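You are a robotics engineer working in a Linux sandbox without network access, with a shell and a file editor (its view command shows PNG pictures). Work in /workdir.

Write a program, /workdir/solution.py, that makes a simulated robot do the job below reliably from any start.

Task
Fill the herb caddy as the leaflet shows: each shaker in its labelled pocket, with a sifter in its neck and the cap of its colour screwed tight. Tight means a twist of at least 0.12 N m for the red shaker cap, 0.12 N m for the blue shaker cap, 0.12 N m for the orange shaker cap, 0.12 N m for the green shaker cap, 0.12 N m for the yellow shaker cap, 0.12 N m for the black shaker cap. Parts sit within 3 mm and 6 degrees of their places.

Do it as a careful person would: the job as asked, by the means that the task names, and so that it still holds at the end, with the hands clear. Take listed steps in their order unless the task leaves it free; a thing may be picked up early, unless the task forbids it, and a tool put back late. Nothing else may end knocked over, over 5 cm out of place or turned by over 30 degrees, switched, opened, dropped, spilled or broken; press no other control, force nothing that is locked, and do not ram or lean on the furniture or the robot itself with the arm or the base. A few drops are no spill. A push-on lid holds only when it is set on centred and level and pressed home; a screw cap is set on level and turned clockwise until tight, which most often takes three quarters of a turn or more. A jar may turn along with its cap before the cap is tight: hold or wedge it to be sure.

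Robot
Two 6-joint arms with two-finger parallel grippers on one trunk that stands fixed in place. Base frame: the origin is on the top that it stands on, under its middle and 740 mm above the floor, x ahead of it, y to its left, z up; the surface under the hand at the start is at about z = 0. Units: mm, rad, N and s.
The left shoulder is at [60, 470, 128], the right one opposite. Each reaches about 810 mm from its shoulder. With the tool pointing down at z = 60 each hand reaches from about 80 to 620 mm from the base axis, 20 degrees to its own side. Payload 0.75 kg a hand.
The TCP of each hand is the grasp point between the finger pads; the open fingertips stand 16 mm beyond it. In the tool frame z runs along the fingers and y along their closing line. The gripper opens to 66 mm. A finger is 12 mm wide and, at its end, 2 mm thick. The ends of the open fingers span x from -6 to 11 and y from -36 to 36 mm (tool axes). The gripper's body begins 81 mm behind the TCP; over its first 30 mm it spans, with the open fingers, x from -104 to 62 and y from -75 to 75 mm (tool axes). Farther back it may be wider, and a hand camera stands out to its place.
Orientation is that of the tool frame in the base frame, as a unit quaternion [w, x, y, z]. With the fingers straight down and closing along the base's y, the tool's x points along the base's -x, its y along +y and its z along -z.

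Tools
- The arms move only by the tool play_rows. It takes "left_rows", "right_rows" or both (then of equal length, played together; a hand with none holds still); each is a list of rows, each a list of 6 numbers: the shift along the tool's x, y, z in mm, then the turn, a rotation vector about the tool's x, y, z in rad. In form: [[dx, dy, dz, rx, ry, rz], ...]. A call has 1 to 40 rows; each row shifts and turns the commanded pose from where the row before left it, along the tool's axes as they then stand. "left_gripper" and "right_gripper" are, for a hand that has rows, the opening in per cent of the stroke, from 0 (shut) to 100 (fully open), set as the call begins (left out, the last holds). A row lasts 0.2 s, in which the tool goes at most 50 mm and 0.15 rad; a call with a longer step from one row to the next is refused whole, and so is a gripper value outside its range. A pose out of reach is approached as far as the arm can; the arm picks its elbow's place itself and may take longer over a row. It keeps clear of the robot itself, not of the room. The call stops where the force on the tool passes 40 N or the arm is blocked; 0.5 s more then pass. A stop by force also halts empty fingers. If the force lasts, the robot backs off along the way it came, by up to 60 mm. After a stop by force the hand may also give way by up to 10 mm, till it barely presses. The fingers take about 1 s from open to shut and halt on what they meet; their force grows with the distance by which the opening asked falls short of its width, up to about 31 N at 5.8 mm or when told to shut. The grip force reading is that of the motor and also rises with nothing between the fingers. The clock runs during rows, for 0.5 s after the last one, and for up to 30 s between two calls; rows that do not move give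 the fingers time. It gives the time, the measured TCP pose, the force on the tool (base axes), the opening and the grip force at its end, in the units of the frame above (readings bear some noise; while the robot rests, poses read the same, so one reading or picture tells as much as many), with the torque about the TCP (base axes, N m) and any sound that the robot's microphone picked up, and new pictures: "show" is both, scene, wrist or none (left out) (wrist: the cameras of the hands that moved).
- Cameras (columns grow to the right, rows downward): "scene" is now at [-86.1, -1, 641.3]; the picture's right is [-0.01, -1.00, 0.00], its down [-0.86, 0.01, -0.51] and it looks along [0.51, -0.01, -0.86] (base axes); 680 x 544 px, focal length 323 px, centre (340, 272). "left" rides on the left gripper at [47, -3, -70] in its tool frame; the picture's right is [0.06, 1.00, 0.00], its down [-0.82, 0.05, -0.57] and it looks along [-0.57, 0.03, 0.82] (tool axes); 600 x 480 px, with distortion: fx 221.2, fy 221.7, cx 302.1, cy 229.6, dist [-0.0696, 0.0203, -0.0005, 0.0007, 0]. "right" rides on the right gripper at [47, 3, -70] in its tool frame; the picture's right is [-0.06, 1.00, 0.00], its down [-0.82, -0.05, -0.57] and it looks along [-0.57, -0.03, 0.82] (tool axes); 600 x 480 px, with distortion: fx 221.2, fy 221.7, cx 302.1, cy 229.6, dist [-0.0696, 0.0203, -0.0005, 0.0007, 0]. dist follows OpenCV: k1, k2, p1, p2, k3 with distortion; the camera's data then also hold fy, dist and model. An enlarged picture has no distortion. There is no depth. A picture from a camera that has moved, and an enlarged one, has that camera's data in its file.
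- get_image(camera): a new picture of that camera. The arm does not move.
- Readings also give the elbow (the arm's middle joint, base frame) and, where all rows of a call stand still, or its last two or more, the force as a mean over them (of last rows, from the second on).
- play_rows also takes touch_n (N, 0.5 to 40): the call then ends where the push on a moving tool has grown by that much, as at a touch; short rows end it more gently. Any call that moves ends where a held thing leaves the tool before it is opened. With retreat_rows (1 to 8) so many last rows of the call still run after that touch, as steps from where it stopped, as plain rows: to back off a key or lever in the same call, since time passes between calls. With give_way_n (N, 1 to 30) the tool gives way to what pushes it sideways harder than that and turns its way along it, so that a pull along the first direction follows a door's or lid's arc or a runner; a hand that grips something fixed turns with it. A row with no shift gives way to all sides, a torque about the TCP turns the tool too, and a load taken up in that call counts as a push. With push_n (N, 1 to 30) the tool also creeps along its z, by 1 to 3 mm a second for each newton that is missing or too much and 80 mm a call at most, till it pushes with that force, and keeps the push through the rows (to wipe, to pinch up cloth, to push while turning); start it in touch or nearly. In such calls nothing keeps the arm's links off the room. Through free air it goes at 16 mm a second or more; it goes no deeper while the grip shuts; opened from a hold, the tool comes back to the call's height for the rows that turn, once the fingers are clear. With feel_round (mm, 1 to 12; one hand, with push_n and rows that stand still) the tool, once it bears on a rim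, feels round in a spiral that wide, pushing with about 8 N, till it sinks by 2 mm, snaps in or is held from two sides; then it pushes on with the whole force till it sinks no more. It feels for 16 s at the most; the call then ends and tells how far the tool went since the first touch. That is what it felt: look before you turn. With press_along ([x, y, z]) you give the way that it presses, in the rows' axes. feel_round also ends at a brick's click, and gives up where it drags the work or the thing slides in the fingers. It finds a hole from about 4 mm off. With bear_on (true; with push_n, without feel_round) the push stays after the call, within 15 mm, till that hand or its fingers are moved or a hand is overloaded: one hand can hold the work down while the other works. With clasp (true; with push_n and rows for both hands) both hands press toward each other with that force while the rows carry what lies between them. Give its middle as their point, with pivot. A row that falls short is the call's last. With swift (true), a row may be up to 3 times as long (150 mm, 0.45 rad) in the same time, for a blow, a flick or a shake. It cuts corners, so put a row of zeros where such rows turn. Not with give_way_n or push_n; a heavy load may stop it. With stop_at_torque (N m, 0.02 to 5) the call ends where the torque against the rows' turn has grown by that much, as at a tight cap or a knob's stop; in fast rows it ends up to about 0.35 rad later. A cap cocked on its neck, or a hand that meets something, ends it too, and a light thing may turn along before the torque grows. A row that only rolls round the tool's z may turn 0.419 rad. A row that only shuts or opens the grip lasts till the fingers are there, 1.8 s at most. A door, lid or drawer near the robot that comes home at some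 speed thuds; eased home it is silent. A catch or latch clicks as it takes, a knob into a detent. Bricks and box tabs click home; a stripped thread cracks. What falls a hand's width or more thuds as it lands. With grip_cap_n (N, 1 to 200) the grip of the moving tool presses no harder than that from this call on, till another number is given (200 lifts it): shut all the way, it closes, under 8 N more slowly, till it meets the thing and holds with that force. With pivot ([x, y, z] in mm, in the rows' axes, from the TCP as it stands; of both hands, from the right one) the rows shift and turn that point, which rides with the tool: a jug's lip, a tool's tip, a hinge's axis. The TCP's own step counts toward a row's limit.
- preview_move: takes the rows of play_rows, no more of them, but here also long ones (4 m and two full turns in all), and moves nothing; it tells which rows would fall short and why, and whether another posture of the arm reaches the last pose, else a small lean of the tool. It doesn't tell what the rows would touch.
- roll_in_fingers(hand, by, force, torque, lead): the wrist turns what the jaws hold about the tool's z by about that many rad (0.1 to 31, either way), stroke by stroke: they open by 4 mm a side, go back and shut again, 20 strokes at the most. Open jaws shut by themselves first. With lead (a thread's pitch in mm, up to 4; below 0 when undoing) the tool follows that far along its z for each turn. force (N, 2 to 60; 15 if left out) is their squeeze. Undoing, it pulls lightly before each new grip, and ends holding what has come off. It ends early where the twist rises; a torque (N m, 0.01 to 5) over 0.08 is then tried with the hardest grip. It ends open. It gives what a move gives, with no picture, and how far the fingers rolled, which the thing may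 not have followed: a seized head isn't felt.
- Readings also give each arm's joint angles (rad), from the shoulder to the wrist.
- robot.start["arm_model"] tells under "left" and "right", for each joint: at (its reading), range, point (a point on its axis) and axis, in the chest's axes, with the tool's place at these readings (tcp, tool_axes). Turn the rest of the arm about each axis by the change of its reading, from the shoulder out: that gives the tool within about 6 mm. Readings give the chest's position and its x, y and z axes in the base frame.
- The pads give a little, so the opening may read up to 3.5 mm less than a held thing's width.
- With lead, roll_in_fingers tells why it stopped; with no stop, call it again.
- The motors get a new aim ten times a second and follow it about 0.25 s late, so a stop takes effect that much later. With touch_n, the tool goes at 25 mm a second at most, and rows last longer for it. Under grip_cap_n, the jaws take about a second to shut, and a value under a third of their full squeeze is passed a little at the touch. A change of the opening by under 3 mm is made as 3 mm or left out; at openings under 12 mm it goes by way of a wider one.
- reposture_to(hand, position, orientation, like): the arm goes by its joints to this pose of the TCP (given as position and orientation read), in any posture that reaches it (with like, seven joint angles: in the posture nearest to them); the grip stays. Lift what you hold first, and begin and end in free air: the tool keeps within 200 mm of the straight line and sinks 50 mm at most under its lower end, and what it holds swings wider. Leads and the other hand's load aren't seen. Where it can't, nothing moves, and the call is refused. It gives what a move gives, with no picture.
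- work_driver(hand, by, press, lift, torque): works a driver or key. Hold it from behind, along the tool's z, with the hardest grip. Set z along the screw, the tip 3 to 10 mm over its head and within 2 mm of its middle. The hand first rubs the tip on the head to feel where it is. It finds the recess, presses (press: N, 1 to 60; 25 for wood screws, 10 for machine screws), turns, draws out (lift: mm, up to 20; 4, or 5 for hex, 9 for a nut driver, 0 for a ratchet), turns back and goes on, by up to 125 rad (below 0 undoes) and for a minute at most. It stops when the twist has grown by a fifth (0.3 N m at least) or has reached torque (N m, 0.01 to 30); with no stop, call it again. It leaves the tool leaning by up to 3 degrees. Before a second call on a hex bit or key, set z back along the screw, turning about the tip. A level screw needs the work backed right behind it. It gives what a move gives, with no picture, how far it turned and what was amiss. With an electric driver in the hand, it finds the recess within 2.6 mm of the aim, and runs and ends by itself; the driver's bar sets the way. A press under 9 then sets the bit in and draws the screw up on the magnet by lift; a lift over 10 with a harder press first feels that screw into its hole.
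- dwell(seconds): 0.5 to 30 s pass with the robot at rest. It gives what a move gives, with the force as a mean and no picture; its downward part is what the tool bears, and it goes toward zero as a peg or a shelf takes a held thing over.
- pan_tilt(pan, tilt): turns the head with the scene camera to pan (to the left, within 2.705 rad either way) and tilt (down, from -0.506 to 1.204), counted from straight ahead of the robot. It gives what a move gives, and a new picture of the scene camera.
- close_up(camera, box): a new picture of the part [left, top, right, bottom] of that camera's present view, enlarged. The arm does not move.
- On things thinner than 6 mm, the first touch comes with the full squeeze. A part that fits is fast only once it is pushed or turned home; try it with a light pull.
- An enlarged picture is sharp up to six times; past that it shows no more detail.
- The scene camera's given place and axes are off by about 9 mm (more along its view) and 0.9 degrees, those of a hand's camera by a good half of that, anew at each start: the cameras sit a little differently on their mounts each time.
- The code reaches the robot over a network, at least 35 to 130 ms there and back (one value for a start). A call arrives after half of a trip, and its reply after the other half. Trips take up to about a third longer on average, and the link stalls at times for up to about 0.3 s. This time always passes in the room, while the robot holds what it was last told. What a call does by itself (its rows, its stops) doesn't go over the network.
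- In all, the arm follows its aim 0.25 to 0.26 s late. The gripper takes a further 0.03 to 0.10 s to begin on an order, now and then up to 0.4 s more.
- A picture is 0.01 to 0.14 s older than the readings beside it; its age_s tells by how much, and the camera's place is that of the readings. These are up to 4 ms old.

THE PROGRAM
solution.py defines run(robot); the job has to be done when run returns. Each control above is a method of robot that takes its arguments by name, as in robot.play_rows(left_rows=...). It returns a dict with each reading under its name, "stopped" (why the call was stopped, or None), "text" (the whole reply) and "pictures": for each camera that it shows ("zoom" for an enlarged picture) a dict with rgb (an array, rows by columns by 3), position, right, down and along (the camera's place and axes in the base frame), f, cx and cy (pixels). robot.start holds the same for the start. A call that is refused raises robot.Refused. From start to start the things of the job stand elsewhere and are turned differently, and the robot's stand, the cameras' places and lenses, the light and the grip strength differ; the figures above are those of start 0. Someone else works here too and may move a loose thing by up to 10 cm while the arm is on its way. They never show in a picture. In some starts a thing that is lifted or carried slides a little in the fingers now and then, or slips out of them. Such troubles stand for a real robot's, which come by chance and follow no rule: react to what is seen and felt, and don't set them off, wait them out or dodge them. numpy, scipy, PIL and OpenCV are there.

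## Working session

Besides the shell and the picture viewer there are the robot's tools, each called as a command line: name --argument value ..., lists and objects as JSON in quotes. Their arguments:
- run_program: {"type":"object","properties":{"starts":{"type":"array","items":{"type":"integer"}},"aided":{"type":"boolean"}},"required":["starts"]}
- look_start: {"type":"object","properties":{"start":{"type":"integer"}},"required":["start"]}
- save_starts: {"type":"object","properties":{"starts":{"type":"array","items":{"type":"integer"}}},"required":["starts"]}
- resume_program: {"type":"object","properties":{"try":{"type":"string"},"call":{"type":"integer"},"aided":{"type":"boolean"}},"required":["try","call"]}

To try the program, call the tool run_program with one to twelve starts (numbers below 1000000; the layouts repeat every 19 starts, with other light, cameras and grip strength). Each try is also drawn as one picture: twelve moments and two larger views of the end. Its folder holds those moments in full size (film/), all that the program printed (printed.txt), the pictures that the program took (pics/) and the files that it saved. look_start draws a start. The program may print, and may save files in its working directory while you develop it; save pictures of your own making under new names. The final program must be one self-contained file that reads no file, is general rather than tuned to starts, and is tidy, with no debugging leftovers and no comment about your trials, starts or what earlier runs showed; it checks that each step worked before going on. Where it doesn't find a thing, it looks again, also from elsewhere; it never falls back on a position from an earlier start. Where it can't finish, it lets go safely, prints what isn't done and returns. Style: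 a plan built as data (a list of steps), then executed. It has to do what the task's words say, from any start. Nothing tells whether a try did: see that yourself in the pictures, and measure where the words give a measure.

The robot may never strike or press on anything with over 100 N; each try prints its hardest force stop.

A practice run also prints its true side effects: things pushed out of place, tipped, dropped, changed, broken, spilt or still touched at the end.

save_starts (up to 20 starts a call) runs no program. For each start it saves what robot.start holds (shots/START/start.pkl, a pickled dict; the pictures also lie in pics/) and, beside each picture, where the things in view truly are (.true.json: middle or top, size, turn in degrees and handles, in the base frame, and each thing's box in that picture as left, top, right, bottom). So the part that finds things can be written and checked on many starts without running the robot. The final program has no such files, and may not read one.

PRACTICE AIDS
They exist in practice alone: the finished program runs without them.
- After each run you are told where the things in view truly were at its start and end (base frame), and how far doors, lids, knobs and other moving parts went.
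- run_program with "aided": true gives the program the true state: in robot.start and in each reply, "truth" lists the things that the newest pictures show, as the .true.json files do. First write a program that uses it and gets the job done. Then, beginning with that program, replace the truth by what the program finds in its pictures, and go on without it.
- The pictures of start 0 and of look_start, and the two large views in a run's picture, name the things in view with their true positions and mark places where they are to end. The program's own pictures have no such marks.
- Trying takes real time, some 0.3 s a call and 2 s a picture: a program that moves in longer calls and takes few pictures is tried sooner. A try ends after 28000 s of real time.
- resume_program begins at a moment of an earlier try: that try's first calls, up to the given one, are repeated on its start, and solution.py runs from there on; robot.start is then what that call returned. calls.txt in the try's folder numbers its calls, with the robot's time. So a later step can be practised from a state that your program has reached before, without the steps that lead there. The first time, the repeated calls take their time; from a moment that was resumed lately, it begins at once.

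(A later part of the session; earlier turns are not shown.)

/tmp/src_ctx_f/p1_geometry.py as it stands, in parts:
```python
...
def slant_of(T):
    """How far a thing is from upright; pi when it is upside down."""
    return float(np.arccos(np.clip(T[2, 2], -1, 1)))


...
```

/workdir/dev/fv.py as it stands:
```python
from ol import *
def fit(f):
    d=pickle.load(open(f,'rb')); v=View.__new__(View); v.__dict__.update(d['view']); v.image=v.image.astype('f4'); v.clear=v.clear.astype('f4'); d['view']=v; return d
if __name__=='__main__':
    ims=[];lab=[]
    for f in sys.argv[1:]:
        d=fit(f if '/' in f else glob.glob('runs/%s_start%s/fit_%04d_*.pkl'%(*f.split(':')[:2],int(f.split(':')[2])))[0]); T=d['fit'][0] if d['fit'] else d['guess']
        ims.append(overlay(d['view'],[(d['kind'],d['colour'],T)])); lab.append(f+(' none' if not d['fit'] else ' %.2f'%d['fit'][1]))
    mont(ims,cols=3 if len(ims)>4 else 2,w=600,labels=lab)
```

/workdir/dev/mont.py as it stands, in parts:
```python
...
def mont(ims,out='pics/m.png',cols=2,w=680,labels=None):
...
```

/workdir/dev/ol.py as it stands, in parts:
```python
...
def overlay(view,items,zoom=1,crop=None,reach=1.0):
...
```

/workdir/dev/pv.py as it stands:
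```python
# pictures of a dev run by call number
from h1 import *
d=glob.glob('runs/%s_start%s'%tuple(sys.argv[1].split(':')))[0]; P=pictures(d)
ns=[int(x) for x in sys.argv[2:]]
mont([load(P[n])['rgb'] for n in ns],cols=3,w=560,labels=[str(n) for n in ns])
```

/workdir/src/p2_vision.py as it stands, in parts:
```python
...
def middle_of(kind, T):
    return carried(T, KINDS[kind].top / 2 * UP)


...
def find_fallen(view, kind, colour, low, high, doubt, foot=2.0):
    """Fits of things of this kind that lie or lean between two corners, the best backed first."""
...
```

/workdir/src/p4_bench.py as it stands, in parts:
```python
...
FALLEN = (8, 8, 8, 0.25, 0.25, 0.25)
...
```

```bash
cd /workdir && python3 dev/pv.py 045:140 900 902 915 938 940 946 948 966 1008 && sed -n '/^90[3-9] /p;/^91[0-9] /p;/^94[0-9] /p' runs/045_start140/moves.txt | cut -c1-170
```

```text
903 1430.3 play left 8 {} [230.7, 68.2, 134.0] q7 0.436 F [-2.2, 5.9, -0.9] Mz -0.05 op 42.9 29.8  
904 1431.7 play left 2 {'left_gripper': 75.60606060606061} [230.7, 68.4, 134.1] q7 1.11 F [-2.3, 5.4, -1.4] Mz -0.04 op 49.7 0.1  
905 1433.1 play left 1 {'left_gripper': 0.0} [230.7, 68.2, 134.2] q7 1.121 F [-0.6, 3.2, -0.4] Mz 0.05 op 0.0 22.0  
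906 1433.9 repo left 0 {} [230.7, 68.2, 134.2] q7 1.121 F [1.2, -2.9, 1.1] Mz 0.01 op 0.0 22.3  
907 1435.3 play left 4 {} [230.3, 66.8, 119.8] q7 1.112 F [0.2, -1.2, 3.3] Mz -0.03 op 0.0 22.4  
908 1436.2 play left 2 {} [230.2, 67.2, 119.7] q7 1.108 F [0.7, -2.4, -0.5] Mz 0.01 op 0.0 22.1  
909 1437.4 play left 3 {} [230.2, 67.0, 117.5] q7 1.11 F [-2.1, 6.0, 11.8] Mz -0.01 op 0.0 21.9  
910 1438.6 play left 3 {} [230.4, 66.6, 117.5] q7 1.108 F [-4.6, 8.3, 15.5] Mz -0.02 op 0.0 22.4  
911 1439.8 play left 3 {} [230.4, 65.7, 117.7] q7 1.108 F [-4.3, 9.3, 16.5] Mz 0.0 op 0.0 21.8  
912 1440.8 play left 2 {} [230.2, 65.7, 117.9] q7 1.108 F [1.4, -3.1, 1.3] Mz 0.04 op 0.0 22.2  
913 1442.1 play left 4 {} [229.6, 67.0, 133.7] q7 1.108 F [0.3, -0.6, -5.1] Mz 0.0 op 0.0 22.2  
914 1449.3 play left 33 {} [230.5, 67.5, 134.4] q7 -2.238 F [4.1, -9.4, 1.0] Mz 0.02 op 0.0 22.0  
917 1450.6 play right 2 {} [291.2, -395.6, 222.0] q7 0.065 F [-4.3, -1.5, -2.7] Mz -0.02 op 65.9 0.0  
918 1451.4 play right 1 {'right_gripper': 100.0} [291.3, -395.5, 222.1] q7 0.065 F [-4.6, -1.8, -3.0] Mz 0.0 op 65.9 0.1  
919 1452.3 play right 2 {} [291.3, -395.4, 222.2] q7 0.065 F [-0.1, 0.4, -0.8] Mz -0.04 op 65.9 0.0  
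941 1523.2 play left 4 {} [229.4, 69.6, 103.6] q7 0.042 F [0.0, -1.5, 4.0] Mz -0.03 op 56.4 0.0  
942 1524.9 play left 1 {'left_gripper': 0.0} [229.3, 69.8, 102.0] q7 0.042 F [-0.3, -0.1, 4.7] Mz -0.01 op 41.9 29.8  
943 1526.1 play left 3 {} [229.4, 70.7, 113.4] q7 0.042 F [1.0, -1.9, -5.8] Mz 0.0 op 41.9 29.8  
944 1526.9 repo left 0 {} [229.4, 70.6, 113.6] q7 0.042 F [1.2, -1.9, -1.5] Mz 0.02 op 41.9 29.9  
945 1532.5 play left 25 {} [230.6, 68.3, 134.9] q7 -2.239 F [-3.0, 7.7, -3.5] Mz 0.0 op 41.9 29.7  
949 1536.9 play left 16 {} [230.8, 67.8, 135.0] q7 2.787 F [-1.1, 2.0, -1.1] Mz -0.03 op 41.9 30.2  
```

View /workdir/pics/m.png

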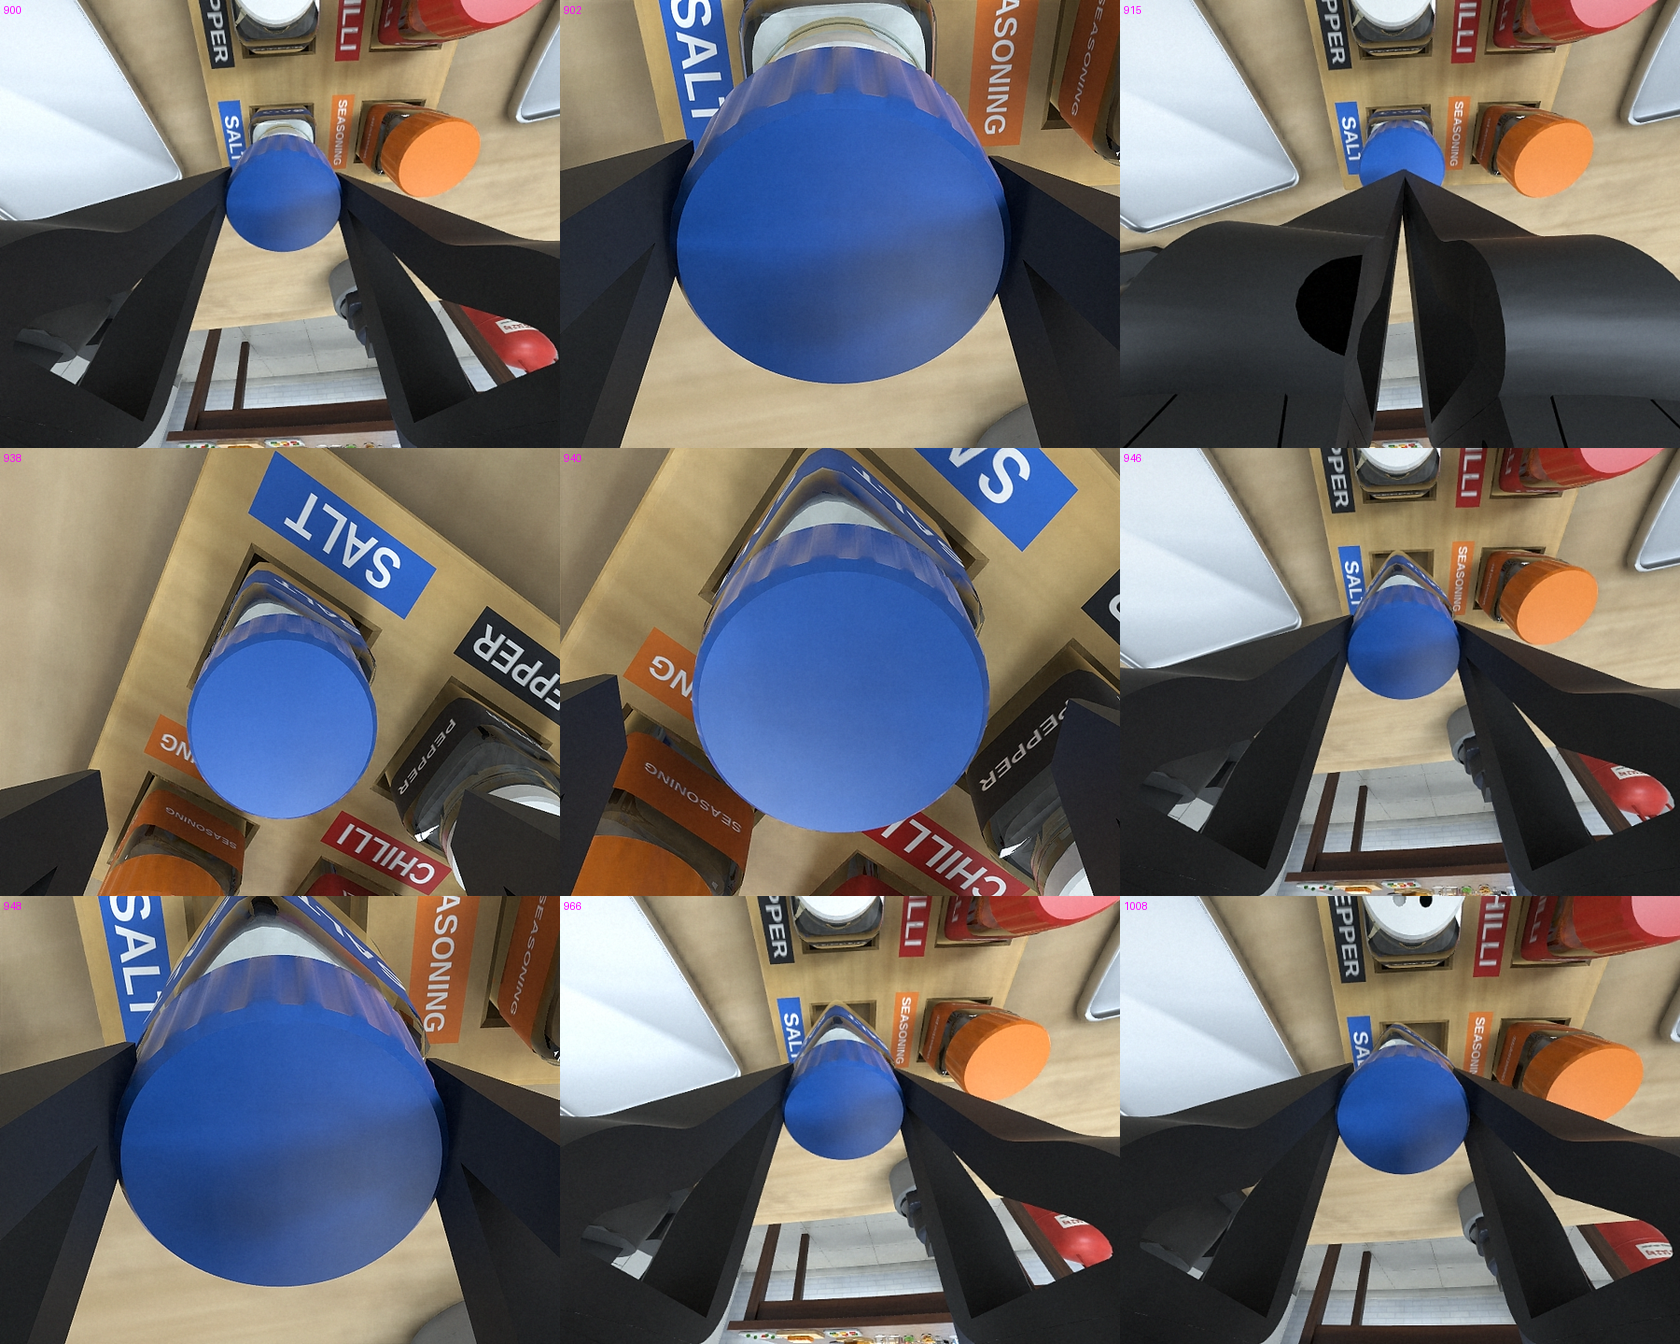

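```bash
cd /workdir && awk '/^STEP 19 /,/^STEP 20/' runs/045_start138/out.txt | grep -v 'check_caddy\|see shaker' | cut -c1-170 | head -70
```

```text
STEP 19 screw the blue cap tight call 721 t 1131.9 real 1338
      see cap blue w20 [-0.9 -1.3  3.7 -0.1 -0.1  6.1] s1.00 n92 #724
    examine ('[322.4 325.7  17.1]', 'slant 0') #723-724
      see cap blue w8 [ 0.2 -0.2 -0.7 -0.  -0.3  0.3] s0.95 n95 #726
    pick ('left', 'cap', 'blue', '[323.3 327.    2.2] y3.4 t0.1', 42.1) #721-729
      see cap blue w8 [-0.2 -0.2  0.6 -0.3  0.3  0.5] s0.92 n68 #732
    check_held [-0.2  0.  19.8] y-30.9 t0.6 p1 #731-732
    touch_down ('[186.5 -74.8  11.3]', 'slant 0', 'pitch 1', '[ 1.5  0.3  0.6 -0.3 -0.1  0.1]') #732-734
    set_down [186.5 -74.8   0. ] y-104.0 t0.0 #729-737
      see cap blue w20 [-0.6  2.5  2.2 -0.1  0.1 -8.2] s1.00 n92 #742
    examine ('[185.9 -72.3  13.4]', 'slant 0') #741-742
      see cap blue w8 [ 0.   0.5 -0.2  0.   0.1  1.8] s0.92 n91 #745
    pick ('right', 'cap', 'blue', '[186.5 -74.8   0. ] y-104.0 t0.0', 41.6) #737-748
DROP cap blue [232.1 -65.3  97.3] gap 9 #750
screw the blue cap tight: the right arm was stopped: dev: the held thing left the tool
    survey ([], []) #758-764
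      see cap blue w20 [ 0.6  1.2 -0.6 -0.  -0.1 -3.7] s1.00 n94 #767
    examine ('[179.2 -17.   13. ]', 'slant 0') #766-767
      see cap blue w8 [-0.4  0.4  0.3  0.  -0.1 -5.1] s0.97 n97 #769
    pick ('right', 'cap', 'blue', '[178.6 -18.2   2.4] y-0.4 t0.4', 41.6) #764-772
      see cap blue w8 [-0.4 -0.1 -0.7 -0.6  0.6  0.7] s0.87 n67 #777
    check_held [ 0.2 -0.4 22.9] y34.5 t0.9 p0 #776-777
    dip ('8.9', '[ 0.4  0.4 -4.2]', [-4.0, -7.5, 5.5]) #779-780
    dip ('6.7', '[-0.   0.3 -0.1]', [-2.9, -4.7, 8.6]) #780-781
    dip ('9.1', '[ 0.2  0.8 -0.2]', [-5.3, -8.3, 10.5]) #781-782
    lower (False, '[ 0.6  1.6 13.4 -0.  -0.4]', 'r473') #778-782
      see cap blue w8 [-0.3 -0.   0.3 -0.2  0.4  2.2] s0.89 n68 #789
    check_held [ 0.2 -0.7 22.6] y32.3 t1.3 p1 #788-789
    dip ('10.8', '[-0.   0.3 -5.9]', [-3.7, -6.8, 5.8]) #792-793
    dip ('6.8', '[ 0.2  0.4 -0. ]', [-4.3, -8.4, 8.3]) #793-794
    dip ('9.3', '[0.3 0.3 0.1]', [-4.1, -8.3, 10.6]) #794-795
    lower (False, '[ 0.6  0.8 14.   0.2 -0.5]', 'r473') #790-795
      see cap blue w8 [-0.1  0.1  0.1 -0.1 -0.1  1.7] s0.86 n65 #802
    check_held [ 0.3 -0.8 22.5] y30.6 t1.3 p1 #801-802
    dip ('10.9', '[ 0.2  0.3 -5.8]', [-2.8, -5.0, 4.9]) #804-805
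    dip ('7.1', '[ 0.   0.8 -0.1]', [-4.2, -9.0, 8.4]) #805-806
    dip ('9.5', '[ 0.3  0.8 -0.1]', [-5.7, -9.5, 10.4]) #806-807
    FEEL 808 ['the right tool went since the first touch: [0.1, 2.7, -0.1]']
    lower (False, '[ 0.9  4.  14.3  0.  -0.7]', 'r473') #803-809
      see cap blue w8 [ 0.1 -0.2  0.1 -0.7  0.2 -0. ] s0.86 n66 #816
    check_held [ 0.1 -0.7 22.4] y30.6 t1.9 p1 #815-816
    dip ('10.3', '[-0.3  0.  -5.1]', [-2.9, -5.5, 6.8]) #818-819
    dip ('7.1', '[0.3 0.5 0.2]', [-1.9, -2.6, 10.6]) #819-820
    dip ('9.8', '[ 0.1  0.4 -0.2]', [-4.1, -7.3, 11.0]) #820-821
    FEEL 822 ['the right tool went since the first touch: [0.3, 3.5, 0.0]']
    lower (False, '[-0.2  4.5 14.2  0.1 -0.3]', 'r473') #817-823
      see cap blue w8 [ 0.  -0.1  0.3 -0.5 -0.1 -1.4] s0.78 n59 #830
        tipped [ 0.  -0.1  0.1 -0.9 -0.1  4.9] s0.87 n67
    check_held [-0.  -0.7 22.2] y25.7 t2.6 p2 #829-830
    dip ('10.4', '[ 0.   0.8 -5.2]', [-4.4, -6.9, 6.3]) #832-833
    dip ('7.2', '[ 0.1  0.3 -0.1]', [-2.2, -6.3, 8.1]) #833-834
    dip ('9.6', '[0.3 0.9 0. ]', [-5.1, -9.4, 11.5]) #834-835
    FEEL 836 ['the right tool went since the first touch: [0.2, -0.4, -0.1]']
    lower (False, '[ 0.6  1.6 14.3 -0.3  0.1]', 'r473') #831-837
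screw the blue cap tight: the cap does not go in
    survey ([], []) #845-851
      see cap blue w8 [-0.3 -0.4  1.3  0.   1.3  1.5] s0.99 n72 #854
    check_held [ 0.1 -0.2 20.9] y24.1 t3.1 p3 #853-854
    touch_down ('[155.6 -72.5  11.3]', 'slant 0', 'pitch 3', '[ 0.5  2.4  2.6  0.3 -0.2  0.2]') #854-856
    set_down [155.6 -72.5   0. ] y111.1 t0.0 #851-859
      see cap blue w20 [-0.4 -0.7  3.   0.1 -0.  -3.5] s0.97 n89 #864
    examine ('[155.1 -73.3  16.9]', 'slant 175') #863-864
      see cap blue w8 [ 0.1  0.5 -2.6  1.2 -2.1 -5.7] s0.78 n91 #866
    pick ('right', 'cap', 'blue', '[155.6 -72.5   0. ] y111.1 t0.0', 42.4) #861-869
    turning_place (array([  75., -180.,    0.]), 3.0908834276910895) #869-869
      see cap blue w8 [-1.3  0.8 -2.3 -2.8 -3.8 -3.5] s0.85 n77 #872
    check_held [ 3.3 -0.8 -2. ] y-41.6 t4.0 p-177 #871-872
    touch_down ('[  75.6 -178.4   11.9]', 'slant 178', 'pitch -177', '[ 0.6  1.5  0.3  0.3 -0.2  0.2]') #873-875
      see cap blue w8 [ 3.9 -0.   1.2  1.   0.2 -2.4] s0.81 n87 #883
    check_held [-3.9 -0.2 -2.4] y-28.0 t49.8 p130 #882-883
```

```bash
cd /workdir && awk '/^STEP 15 /,/^FAILED/' runs/045_start139/out.txt | grep -v 'check_caddy\|see shaker' | cut -c1-230 | head -50; echo; awk '/^STEP 15 /,/^FAILED/' runs/045_start141/out.txt | grep -v 'check_caddy\|see shaker' | cut -c1-230 | head -50
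```

```text
STEP 15 put a sifter in the yellow shaker call 669 t 1229.2 real 1319
      see sifter None w20 [-0.9 -0.3  1.9  0.  -0.  -0.4] s0.96 n94 #672
    examine ('[280.6 325.7  11.2]', 'slant 0') #671-672
      see sifter None w8 [ 0.2 -0.4 -0.5  0.  -0.1  0.2] s1.00 n100 #674
    pick ('left', 'sifter', None, '[281.5 326.    2.4] y34.2 t0.1', 34.2) #669-677
      see sifter None w8 [-0.4 -0.   0.9  0.1 -0.3 -0.4] s0.98 n89 #682
    check_held [ 3.2 -0.  22. ] y-74.8 t0.6 p1 #681-682
DROP sifter None [386.3  57.   90.2] gap -43 #687
    dip ('8.4', '[ 0.4 -0.5 -2.8]', [-6.5, 8.4, 2.0]) #691-692
    dip ('7.6', '[ 0.  -0.1 -0. ]', [-6.5, 8.8, 5.2]) #692-693
    dip ('10.1', '[ 0.5 -0.6 -0. ]', [-0.7, 1.5, 10.8]) #693-694
    lower (False, '[ 0.4 -1.1  7.8 -0.   0. ]', 'r534') #682-694
put a sifter in the yellow shaker: the sifter has left the fingers
    survey ([], [('sifter', None, '[ 474.8 -183.    18.1]', 142)]) #705-711
      see sifter None w20 NONE #714
put a sifter in the yellow shaker: the sifter is not where it was
    survey ([], [('sifter', None, '[465.3 163.   19.8]', 141)]) #720-726
      see sifter None w20 NONE #729
    examine ('[469.4 157.8   9.6]', 'slant 64') #728-729
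      see sifter None w8 NONE #733
put a sifter in the yellow shaker: the part has gone from under the hand
    survey ([], [('sifter', None, '[466.1 163.8  19. ]', 143)]) #739-745
      see sifter None w20 NONE #748
    examine ('[477.5 168.5  11.5]', 'slant 76') #747-748
      see sifter None w8 [-0.2 -0.3  0.7  3.5 11.5 -0.4] s0.68 n69 #751
put a sifter in the yellow shaker: the fingers did not close on the sifter
    survey ([], [('sifter', None, '[ 477.5 -226.1   19.1]', 144)]) #768-774
      see sifter None w20 NONE #777
put a sifter in the yellow shaker: the sifter is not where it was
    survey ([], [('sifter', None, '[247.4 341.2  24.2]', 125)]) #783-789
      see sifter None w20 NONE #792
    examine ('[240.  332.9 -25.5]', 'slant 88') #791-792
    !! 794 stopped in row 20 (left hand): the force on the tool passed its limit at 58 N (the readings are from after the stop); the commanded pose is now the measured one []
put a sifter in the yellow shaker: the left arm was stopped: stopped in row 20 (left hand): the force on the tool passed its limit at 58 N (the readings are from after the stop); the commanded pose is now the measured one
    survey ([], [('sifter', None, '[ 349.3 -402.    13.7]', 57)]) #800-806
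      see sifter None w20 NONE #809
put a sifter in the yellow shaker: the sifter is not where it was
FAILED put a sifter in the yellow shaker

STEP 15 put a sifter in the yellow shaker call 601 t 903.9 real 914
      see sifter None w20 NONE #604
    examine ('[431.9 377.3   4.1]', 'slant 55') #603-604
      see sifter None w8 NONE #607
put a sifter in the yellow shaker: the part has gone from under the hand
    survey ([], [('sifter', None, '[404.4 421.5  16.8]', 123)]) #613-619
      see sifter None w20 NONE #622
    examine ('[414.5 422.2  19.5]', 'slant 118') #621-622
      see sifter None w8 [ 0.3  0.2 -0.8  0.1  2.2  0.1] s0.62 n50 #624
put a sifter in the yellow shaker: the fingers did not close on the sifter
    survey ([], [('sifter', None, '[393.1 430.6  18.3]', 97)]) #635-641
      see sifter None w20 NONE #644
put a sifter in the yellow shaker: the sifter is not where it was
    survey ([], [('sifter', None, '[ 418.1 -153.4   20. ]', 142)]) #650-656
      see sifter None w20 NONE #659
put a sifter in the yellow shaker: the sifter is not where it was
    survey ([], [('sifter', None, '[414.9 424.1  18.8]', 102)]) #665-671
      see sifter None w20 NONE #674
    examine ('[419.1 423.9   6.8]', 'slant 48') #673-674
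      see sifter None w8 NONE #677
put a sifter in the yellow shaker: the part has gone from under the hand
    survey ([], [('sifter', None, '[ 435.4 -300.4   18.2]', 112)]) #683-689
      see sifter None w20 NONE #692
put a sifter in the yellow shaker: the sifter is not where it was
    survey ([], [('sifter', None, '[374.4 418.4  21.6]', 58)]) #698-704
      see sifter None w20 NONE #707
put a sifter in the yellow shaker: the sifter is not where it was
FAILED put a sifter in the yellow shaker
```

```bash
cd /workdir && cat > dev/fx.py <<'E'
# all close looks at fallen (or absent) things
from fv import *
import re
from multiprocessing import Pool
fs=[]
for d in sorted(glob.glob('runs/03[3-9]_*')+glob.glob('runs/04*_*')):
    if not os.path.exists(d+'/out.txt'): continue
    for l in open(d+'/out.txt'):
        m=re.match(r'      see %s (\w+) w20 (NONE|.*s0\.[0-7]\d n\d+) #(\d+)'%sys.argv[1],l)
        if m and os.path.exists(f:=d+'/fit_%04d_%s.pkl'%(int(m[3]),sys.argv[1])): fs.append(f)
def one(f):
    d=fit(f); p=middle_of(d['kind'],d['guess']); F=find_fallen(d['view'],d['kind'],d['colour'],p[:2]-30,p[:2]+30,FALLEN,d['guess'][2,3]); return F and tuple(F[0])
with Pool(2) as p: R=p.map(one,fs)
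pickle.dump(list(zip(fs,R)),open('/tmp/fx_%s.pkl'%sys.argv[1],'wb'))
ims=[];lab=[]
for f,r in sorted(zip(fs,R),key=lambda x:x[1][1] if x[1] else 0):
    d=fit(f); n=f[5:8]+':'+f.split('start')[1].split('/')[0]+':'+f.split('fit_')[1][:4]
    print(n,r and ('%.2f n%d slant %.0f'%(r[1],r[2],np.degrees(slant_of(r[0]))),middle_of(d['kind'],r[0])))
    ims.append(overlay(d['view'],[(d['kind'],d['colour'],r[0])] if r else [])); lab.append(n+(' %.2f n%d'%r[1:3] if r else ''))
mont(ims[:36],cols=6,w=330,labels=lab[:36])
E
python3 dev/fx.py sifter
```

```text
034:104:0588 []
034:104:0603 []
034:109:0406 []
045:139:0714 []
045:139:0777 []
045:139:0809 []
045:141:0604 []
045:141:0622 []
045:141:0644 []
045:141:0659 []
045:141:0674 []
045:141:0692 []
045:141:0707 []
045:139:0729 ('0.58 n59 slant 62', array([489.89, 159.93,   1.95]))
045:139:0792 ('0.62 n63 slant 64', array([244.31, 335.62,   9.18]))
045:139:0748 ('0.63 n64 slant 75', array([477.16, 169.16,   7.66]))
034:109:0393 ('0.69 n41 slant 104', array([ 499.97, -155.3 ,   27.82]))
045:141:0551 ('0.84 n80 slant 142', array([370.41, 179.35,  16.68]))
033:7:0236 ('0.85 n122 slant 179', array([390.97, -83.18,   9.75]))
041:129:0327 ('0.90 n86 slant 1', array([ 273.43, -405.93,   13.38]))
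038:111:0444 ('0.90 n88 slant 1', array([ 138.65, -193.65,    9.66]))
045:134:0782 ('0.93 n130 slant 180', array([147.02, 107.44,  10.3 ]))
038:109:0466 ('0.97 n97 slant 46', array([266.34,   2.56,  89.01]))
033:5:0233 ('1.00 n93 slant 20', array([ 283.04, -133.6 ,   16.99]))
```

```bash
cd /workdir && cp pics/m.png pics/m1.png && python3 dev/fx.py cap && cp pics/m.png pics/m2.png && python3 dev/fx.py shaker
```

```text
034:102:0709 []
034:102:0726 []
034:102:0806 []
038:112:1126 []
038:112:1148 []
038:112:1170 []
038:112:1204 []
038:112:1226 []
040:115:0785 []
040:119:0718 []
045:140:0665 []
038:112:1094 ('0.64 n83 slant 93', array([166.45, -94.09,  21.25]))
038:105:0676 ('0.83 n75 slant 27', array([323.32, 289.77,  18.28]))
040:115:0663 ('0.91 n60 slant 22', array([171.08,  -0.73,  10.04]))
045:140:0689 ('0.96 n122 slant 163', array([294.04, 162.45,  19.89]))
045:133:0506 ('0.97 n124 slant 155', array([288.89, 174.32,  21.21]))
033:7:0133 ('0.98 n89 slant 1', array([309.8 , 389.14,  18.14]))
034:105:0124 []
034:106:0238 []
034:111:0155 []
034:111:0168 []
038:102:0202 []
038:104:0289 []
038:106:0189 []
038:106:0222 []
040:114:0126 []
041:130:0120 []
041:130:0198 []
041:211:0230 []
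045:134:0170 []
045:134:0275 []
045:137:0306 []
045:137:0323 []
045:137:0347 []
045:138:0150 []
045:139:0188 []
045:139:0221 []
045:139:0350 []
045:139:0406 []
045:140:0348 []
045:141:0081 []
045:139:0306 ('0.59 n48 slant 79', array([206.48, 161.99,  43.02]))
045:139:0459 ('0.61 n57 slant 95', array([202.43, 165.75,  32.51]))
045:139:0288 ('0.65 n61 slant 21', array([241.49, 170.86,  58.42]))
040:121:0244 ('0.66 n62 slant 102', array([312.55, -93.85,  27.59]))
040:118:0063 ('0.70 n80 slant 1', array([ 366.28, -315.17,   41.89]))
045:134:0519 ('0.70 n71 slant 119', array([176.91,  76.75,  25.81]))
041:130:0232 ('0.77 n92 slant 14', array([171.37,  -2.24,  39.65]))
034:100:0205 ('0.81 n83 slant 8', array([ 388.62, -252.38,   43.08]))
033:7:0044 ('0.82 n98 slant 15', array([ 401.83, -233.85,   42.59]))
045:141:0331 ('0.82 n97 slant 19', array([135.63, 120.28,  39.99]))
045:134:0247 ('0.84 n69 slant 83', array([315.4 , 220.15,  30.5 ]))
038:111:0121 ('0.89 n100 slant 1', array([170.94,  -1.64,  39.89]))
```

View /workdir/pics/m1.png

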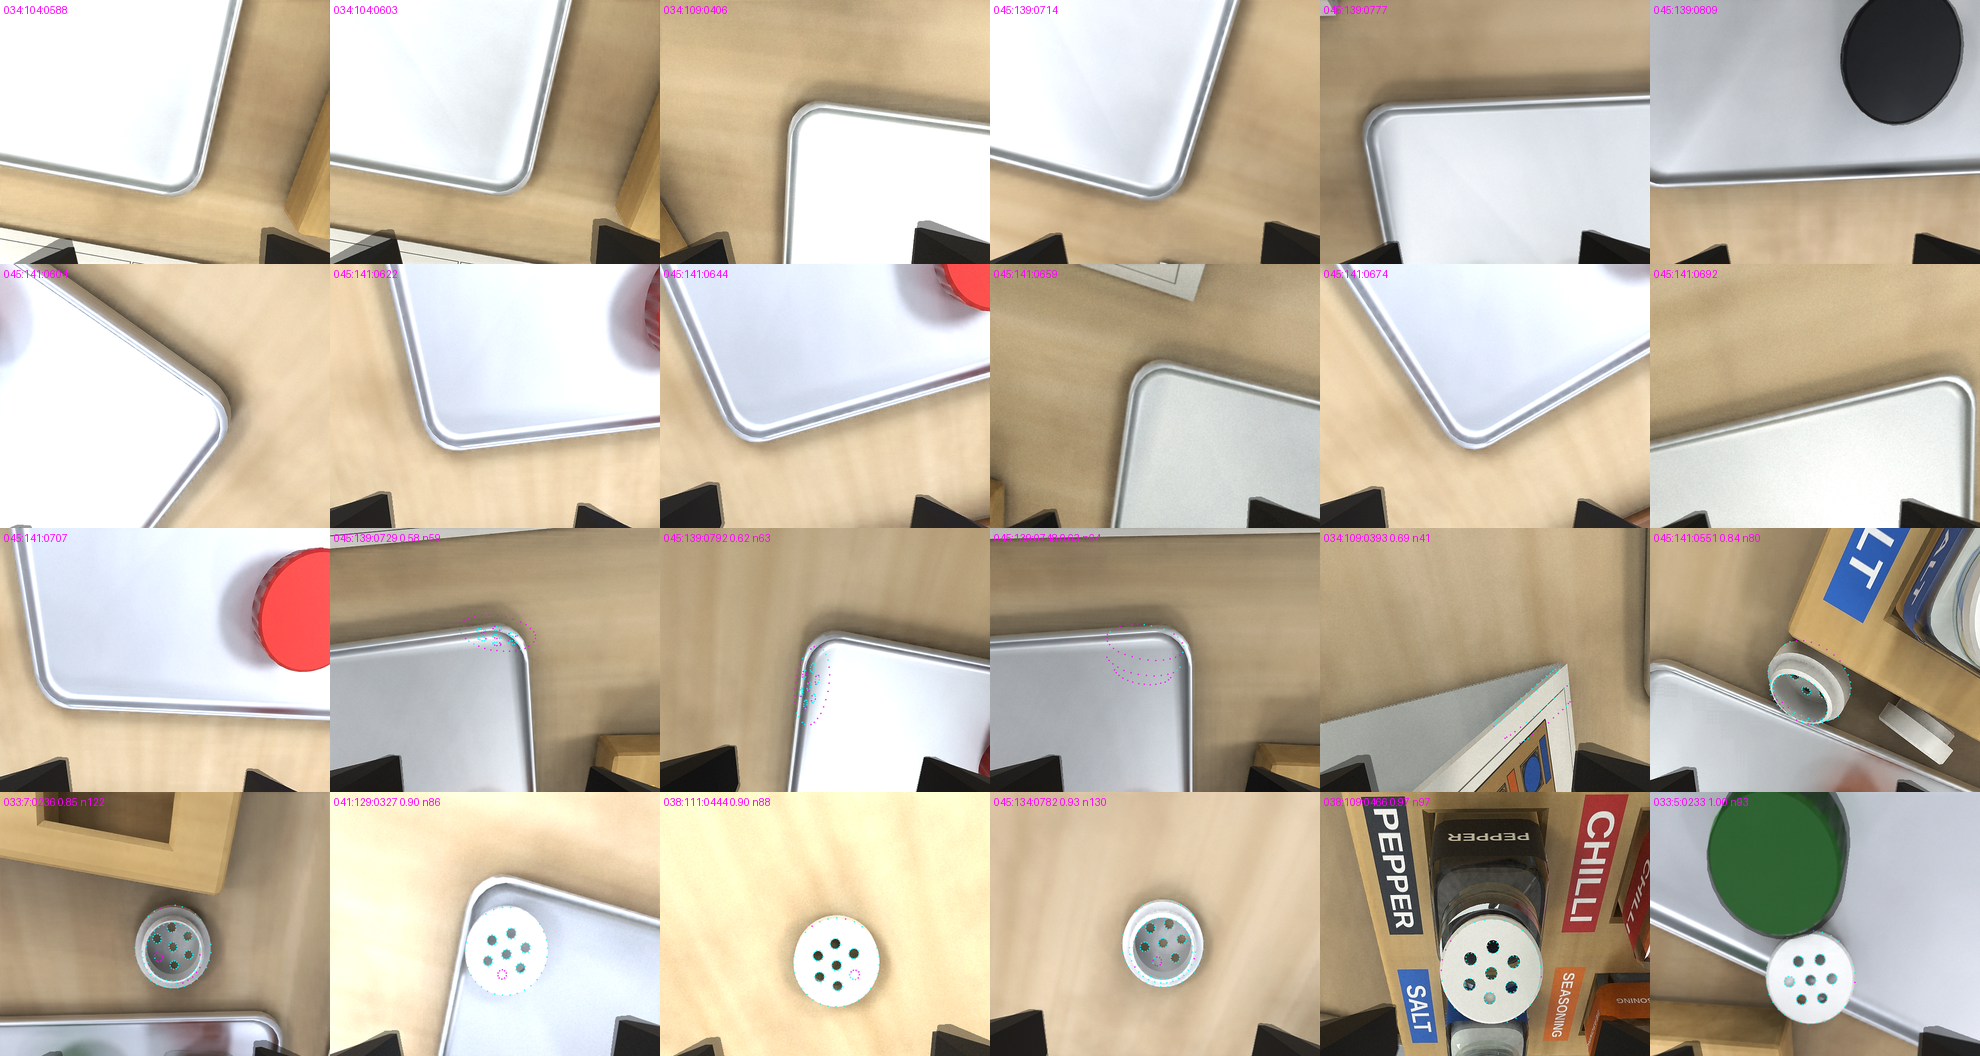

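View /workdir/pics/m.png

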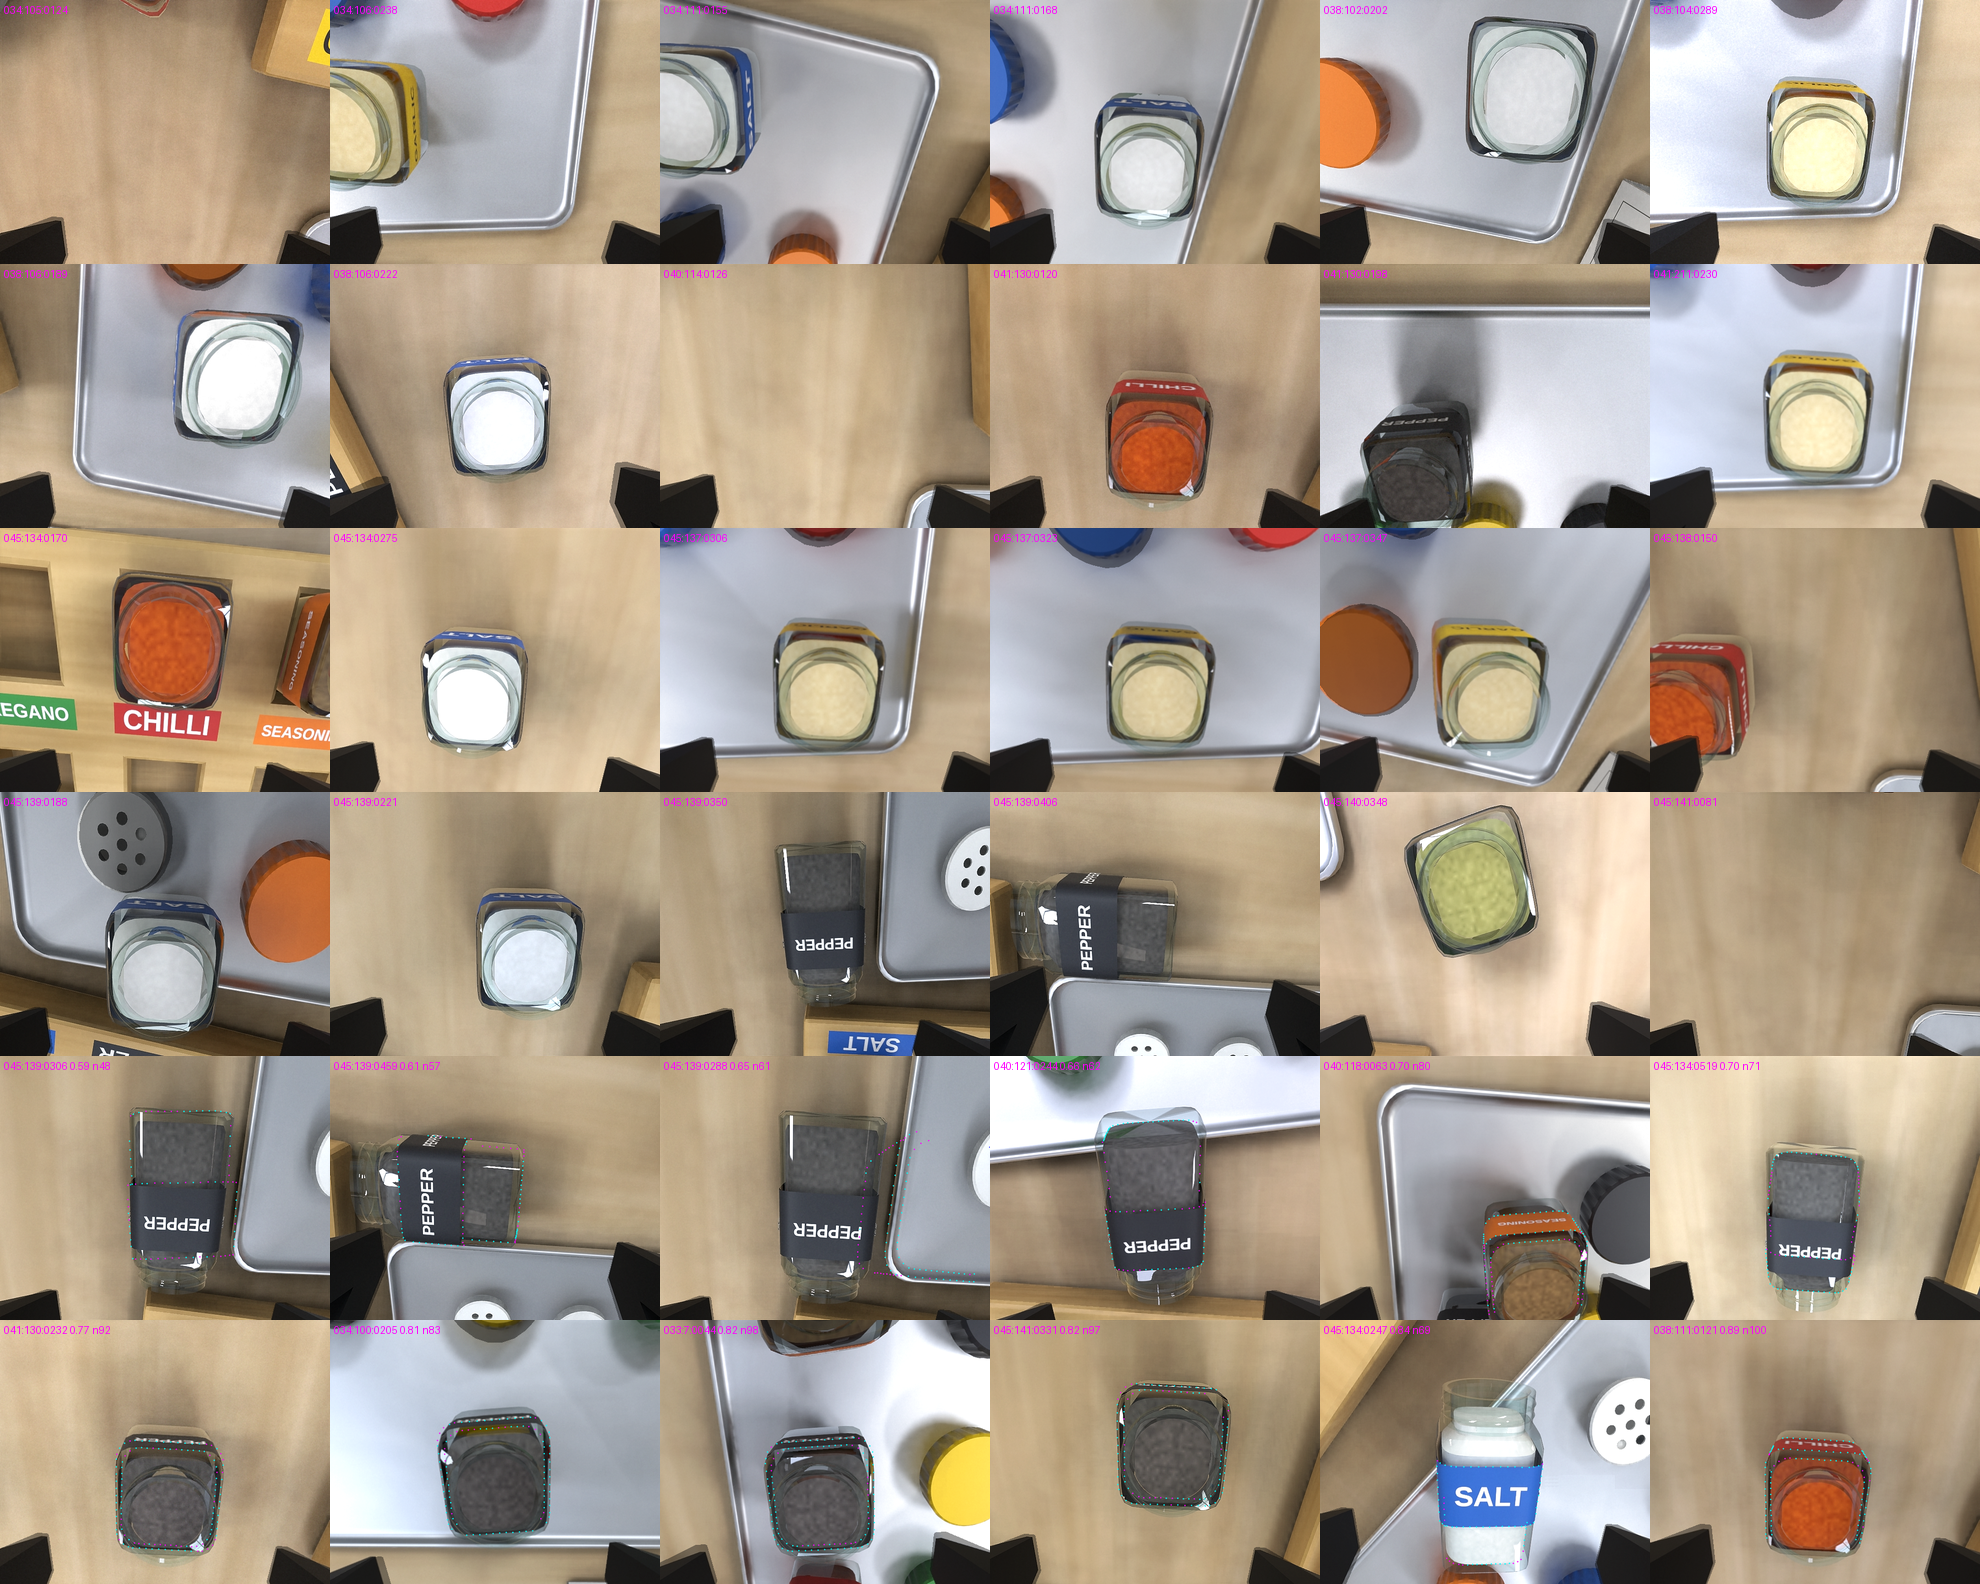

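```bash
cd /workdir && awk '/^STEP 7 /,/^STEP 9 /' runs/045_start139/out.txt | grep -v 'check_caddy' | cut -c1-200 | head -90
```

```text
STEP 7 stand the blue shaker in its pocket call 161 t 251.4 real 226
      see shaker blue w20 [-0.3 -0.1  0.6 -0.   0.1  0. ] s0.86 n95 #166
    examine ('[436.  191.4  40.4]', 'slant 0') #165-166
      see shaker blue w8 [-0.1  0.2  0.4  0.   0.1 -0.6] s0.91 n101 #168
    pick ('left', 'shaker', 'blue', '[436.3 191.6   2.8] y12.4 t0.2', 41.3) #161-171
    !! 173 stopped in row 31 (left hand): the held thing left the tool; the commanded pose is now the measured one []
stand the blue shaker in its pocket: the left arm was stopped: stopped in row 31 (left hand): the held thing left the tool; the commanded pose is now the measured one
    survey ([], [('shaker', 'blue', '[313.4 161.3  40.3]', 11)]) #179-185
      see shaker blue w20 [-2.4  2.8  4.3 -0.1  0.   9.9] s0.58 n63 #188
    examine ('[311.  164.1  41. ]', 'slant 0') #187-188
      see shaker blue w8 [-0.2  0.5  2.5 -0.1 -0.   0.9] s0.59 n58 #191
    pick ('left', 'shaker', 'blue', '[314.  154.2   4. ] y99.7 t11.1', 41.4) #185-194
      see shaker blue w8 NONE #198
      see shaker blue w8 [ 2.6  9.3 -4.   7.3 -2.6 -1.6] s0.48 n37 #198
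        tipped [  9.4  11.1  -0.4  10.2 -10.1  -2.2] s0.73 n35
    check_held [-7.5 -9.1 58. ] y-88.6 t14.4 p10 #197-198
stand the blue shaker in its pocket: the shaker does not sit well in the fingers
    survey ([], []) #202-208
      see shaker blue w8 [-3.1  0.1 -0.9  0.2  3.4 -0.8] s0.68 n28 #211
    check_held [ -7.3 -12.3  58.3] y-87.8 t16.7 p10 #210-211
    touch_down ('[119.3 124.8  37.1]', 'slant 0', 'pitch 10', '[-0.7 -0.3  0.1  0.1  0.1 -0.3]') #211-213
    set_down [119.3 124.9   0. ] y-0.3 t0.0 #208-216
      see shaker blue w20 NONE #221
        tipped [12.2  1.5  1.5 -0.2 -0.   2.5] s0.75 n82
    examine ('[131.4 126.5  38.5]', 'slant 0') #220-221
      see shaker blue w8 [-0.2 -1.   0.1 -0.2  0.1 -0.3] s0.88 n97 #224
    pick ('left', 'shaker', 'blue', '[119.3 124.9   0. ] y-0.3 t0.0', 41.3) #218-227
      see shaker blue w8 [-0.3 -0.1  0.1  0.   0.5  0.3] s0.86 n70 #231
    check_held [ 2.5  0.3 58.1] y-90.3 t0.5 p0 #230-231
    dip ('9.2', '[-0.2 -0.1 -8.6]', [-1.4, 4.0, 0.2]) #232-233
    dip ('6.3', '[-0.1  0.  -3.2]', [-1.4, 3.7, 6.1]) #234-235
    lower (True, '[ 0.2 -0.8  0.1 -0.2  0.1]', 'r454') #231-235
      see shaker blue w10 [ 0.2 -0.9 -0.8 -0.1  0.2 -0.2] s0.78 n87 #240
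    confirm [-0.2  0.8 -0.8] y-0.1 t0.2 #238-240
STEP 8 stand the black shaker in its pocket call 240 t 387.4 real 362
      see shaker black w20 [-1.   0.3  2.4  0.1  0.  -0.1] s0.78 n88 #245
    examine ('[ 451.7 -289.4   41.1]', 'slant 0') #244-245
      see shaker black w8 [ 0.1 -0.   0.7  0.1  0.  -0.3] s0.86 n96 #247
    pick ('right', 'shaker', 'black', '[ 452.7 -289.8    1.7] y6.5 t0.2', 41.3) #240-250
      see shaker black w8 [ 0.3  0.1 -2.4 -0.2 -0.2  0.4] s0.75 n64 #254
    check_held [ 3.1 -0.3 60.8] y89.6 t0.2 p-0 #253-254
    touch_down ('[129.6  95.3  37.1]', 'slant 0', 'pitch -0', '[-0.4  0.2 -0.4  0.3  0.1 -0.4]') #254-256
    set_down [129.5  95.5   0. ] y-0.4 t0.0 #250-259
      see shaker black w20 [-0.   0.1  1.5  0.  -0.  -0.4] s0.85 n93 #264
    examine ('[129.5  95.5  38.5]', 'slant 0') #263-264
      see shaker black w8 [-0.2 -0.   0.4 -0.  -0.   0.4] s0.83 n92 #266
    pick ('left', 'shaker', 'black', '[129.5  95.5   0. ] y-0.4 t0.0', 41.3) #259-269
DROP shaker black [234.2 148.9  45. ] gap 37 #271
stand the black shaker in its pocket: the left arm was stopped: dev: the held thing left the tool
    survey ([], [('shaker', 'black', '[206.4 162.2  20.1]', 90)]) #279-285
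      see shaker black w20 [ 2.2  2.5  3.3 -0.   0.1  4.2] s0.58 n44 #288
    examine ('[215.5 175.7  19.8]', 'slant 96') #287-288
      see shaker black w8 NONE #291
stand the black shaker in its pocket: the part has gone from under the hand
    survey ([], [('shaker', 'black', '[202.4 159.4  28.9]', 89)]) #297-303
      see shaker black w20 NONE #306
stand the black shaker in its pocket: the shaker is not where it was
    survey ([('shaker', 'black')], []) #312-318
    survey ([('shaker', 'black')], []) #318-322
    search [] #322-347
      see shaker black w20 [ 4.1  0.9 -1.7  0.   0.   5. ] s0.52 n38 #350
    examine ('[211.9 156.5  56.1]', 'slant 0') #349-350
      see shaker black w8 NONE #353
stand the black shaker in its pocket: the part has gone from under the hand
    survey ([('shaker', 'black')], []) #359-365
    survey ([('shaker', 'black')], []) #365-369
    search [] #369-403
      see shaker black w20 NONE #406
stand the black shaker in its pocket: the shaker is not where it was
    survey ([('shaker', 'black')], []) #412-418
    survey ([('shaker', 'black')], []) #418-422
    search [] #422-456
      see shaker black w20 NONE #459
    examine ('[202.  166.1  33.7]', 'slant 96') #458-459
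      see shaker black w8 [ 4.7  0.  -6.7 -4.7 10.2 -1. ] s0.73 n69 #462
    pick ('left', 'shaker', 'black', '[241.7 192.7  54.1] y-177.0 t83.2', 41.3) #456-466
    turning_place (array([105., 225.,   0.]), -2.959549009374422) #466-466
      see shaker black w8 [ 0.3 -1.  -1.5  0.8 -1.8 -0.4] s0.65 n58 #469
    check_held [51.6  1.   5.4] y0.3 t86.3 p-94 #468-469
    !! 472 stopped in row 5 (left hand): the force on the tool passed its limit at 45 N (the readings are from after the stop); the commanded pose is now the measured one []
    touch_down ('[103.6 224.   21.3]', 'slant 90', 'pitch -94', '[-1.4 -0.9  4.6 -0.2  0.2 -0.3]') #470-472
      see shaker black w8 NONE #479
        tipped [-6.6 -1.1 -0.5  0.2  2.2 -0.2] s0.70 n45
    check_held [35.  -0.1 33.2] y0.5 t47.8 p-48 #478-479
    touch_down ('[105.1 225.5  37.2]', 'slant 0', 'pitch -48', '[0.2 0.4 0.  0.1 0.5 0.4]') #480-482
    set_down [104.8 225.5   0. ] y-169.7 t0.0 #466-485
      see shaker black w20 [ 1.8 -0.   0.8 -0.2 -0.   1.3] s0.85 n93 #488
    examine ('[106.6 225.5  37.8]', 'slant 0') #487-488
      see shaker black w8 [-0.2 -0.1  0.7 -0.2 -0.1 -0.1] s0.90 n100 #490
    pick ('left', 'shaker', 'black', '[104.8 225.5   0. ] y-169.7 t0.0', 41.3) #485-493
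```

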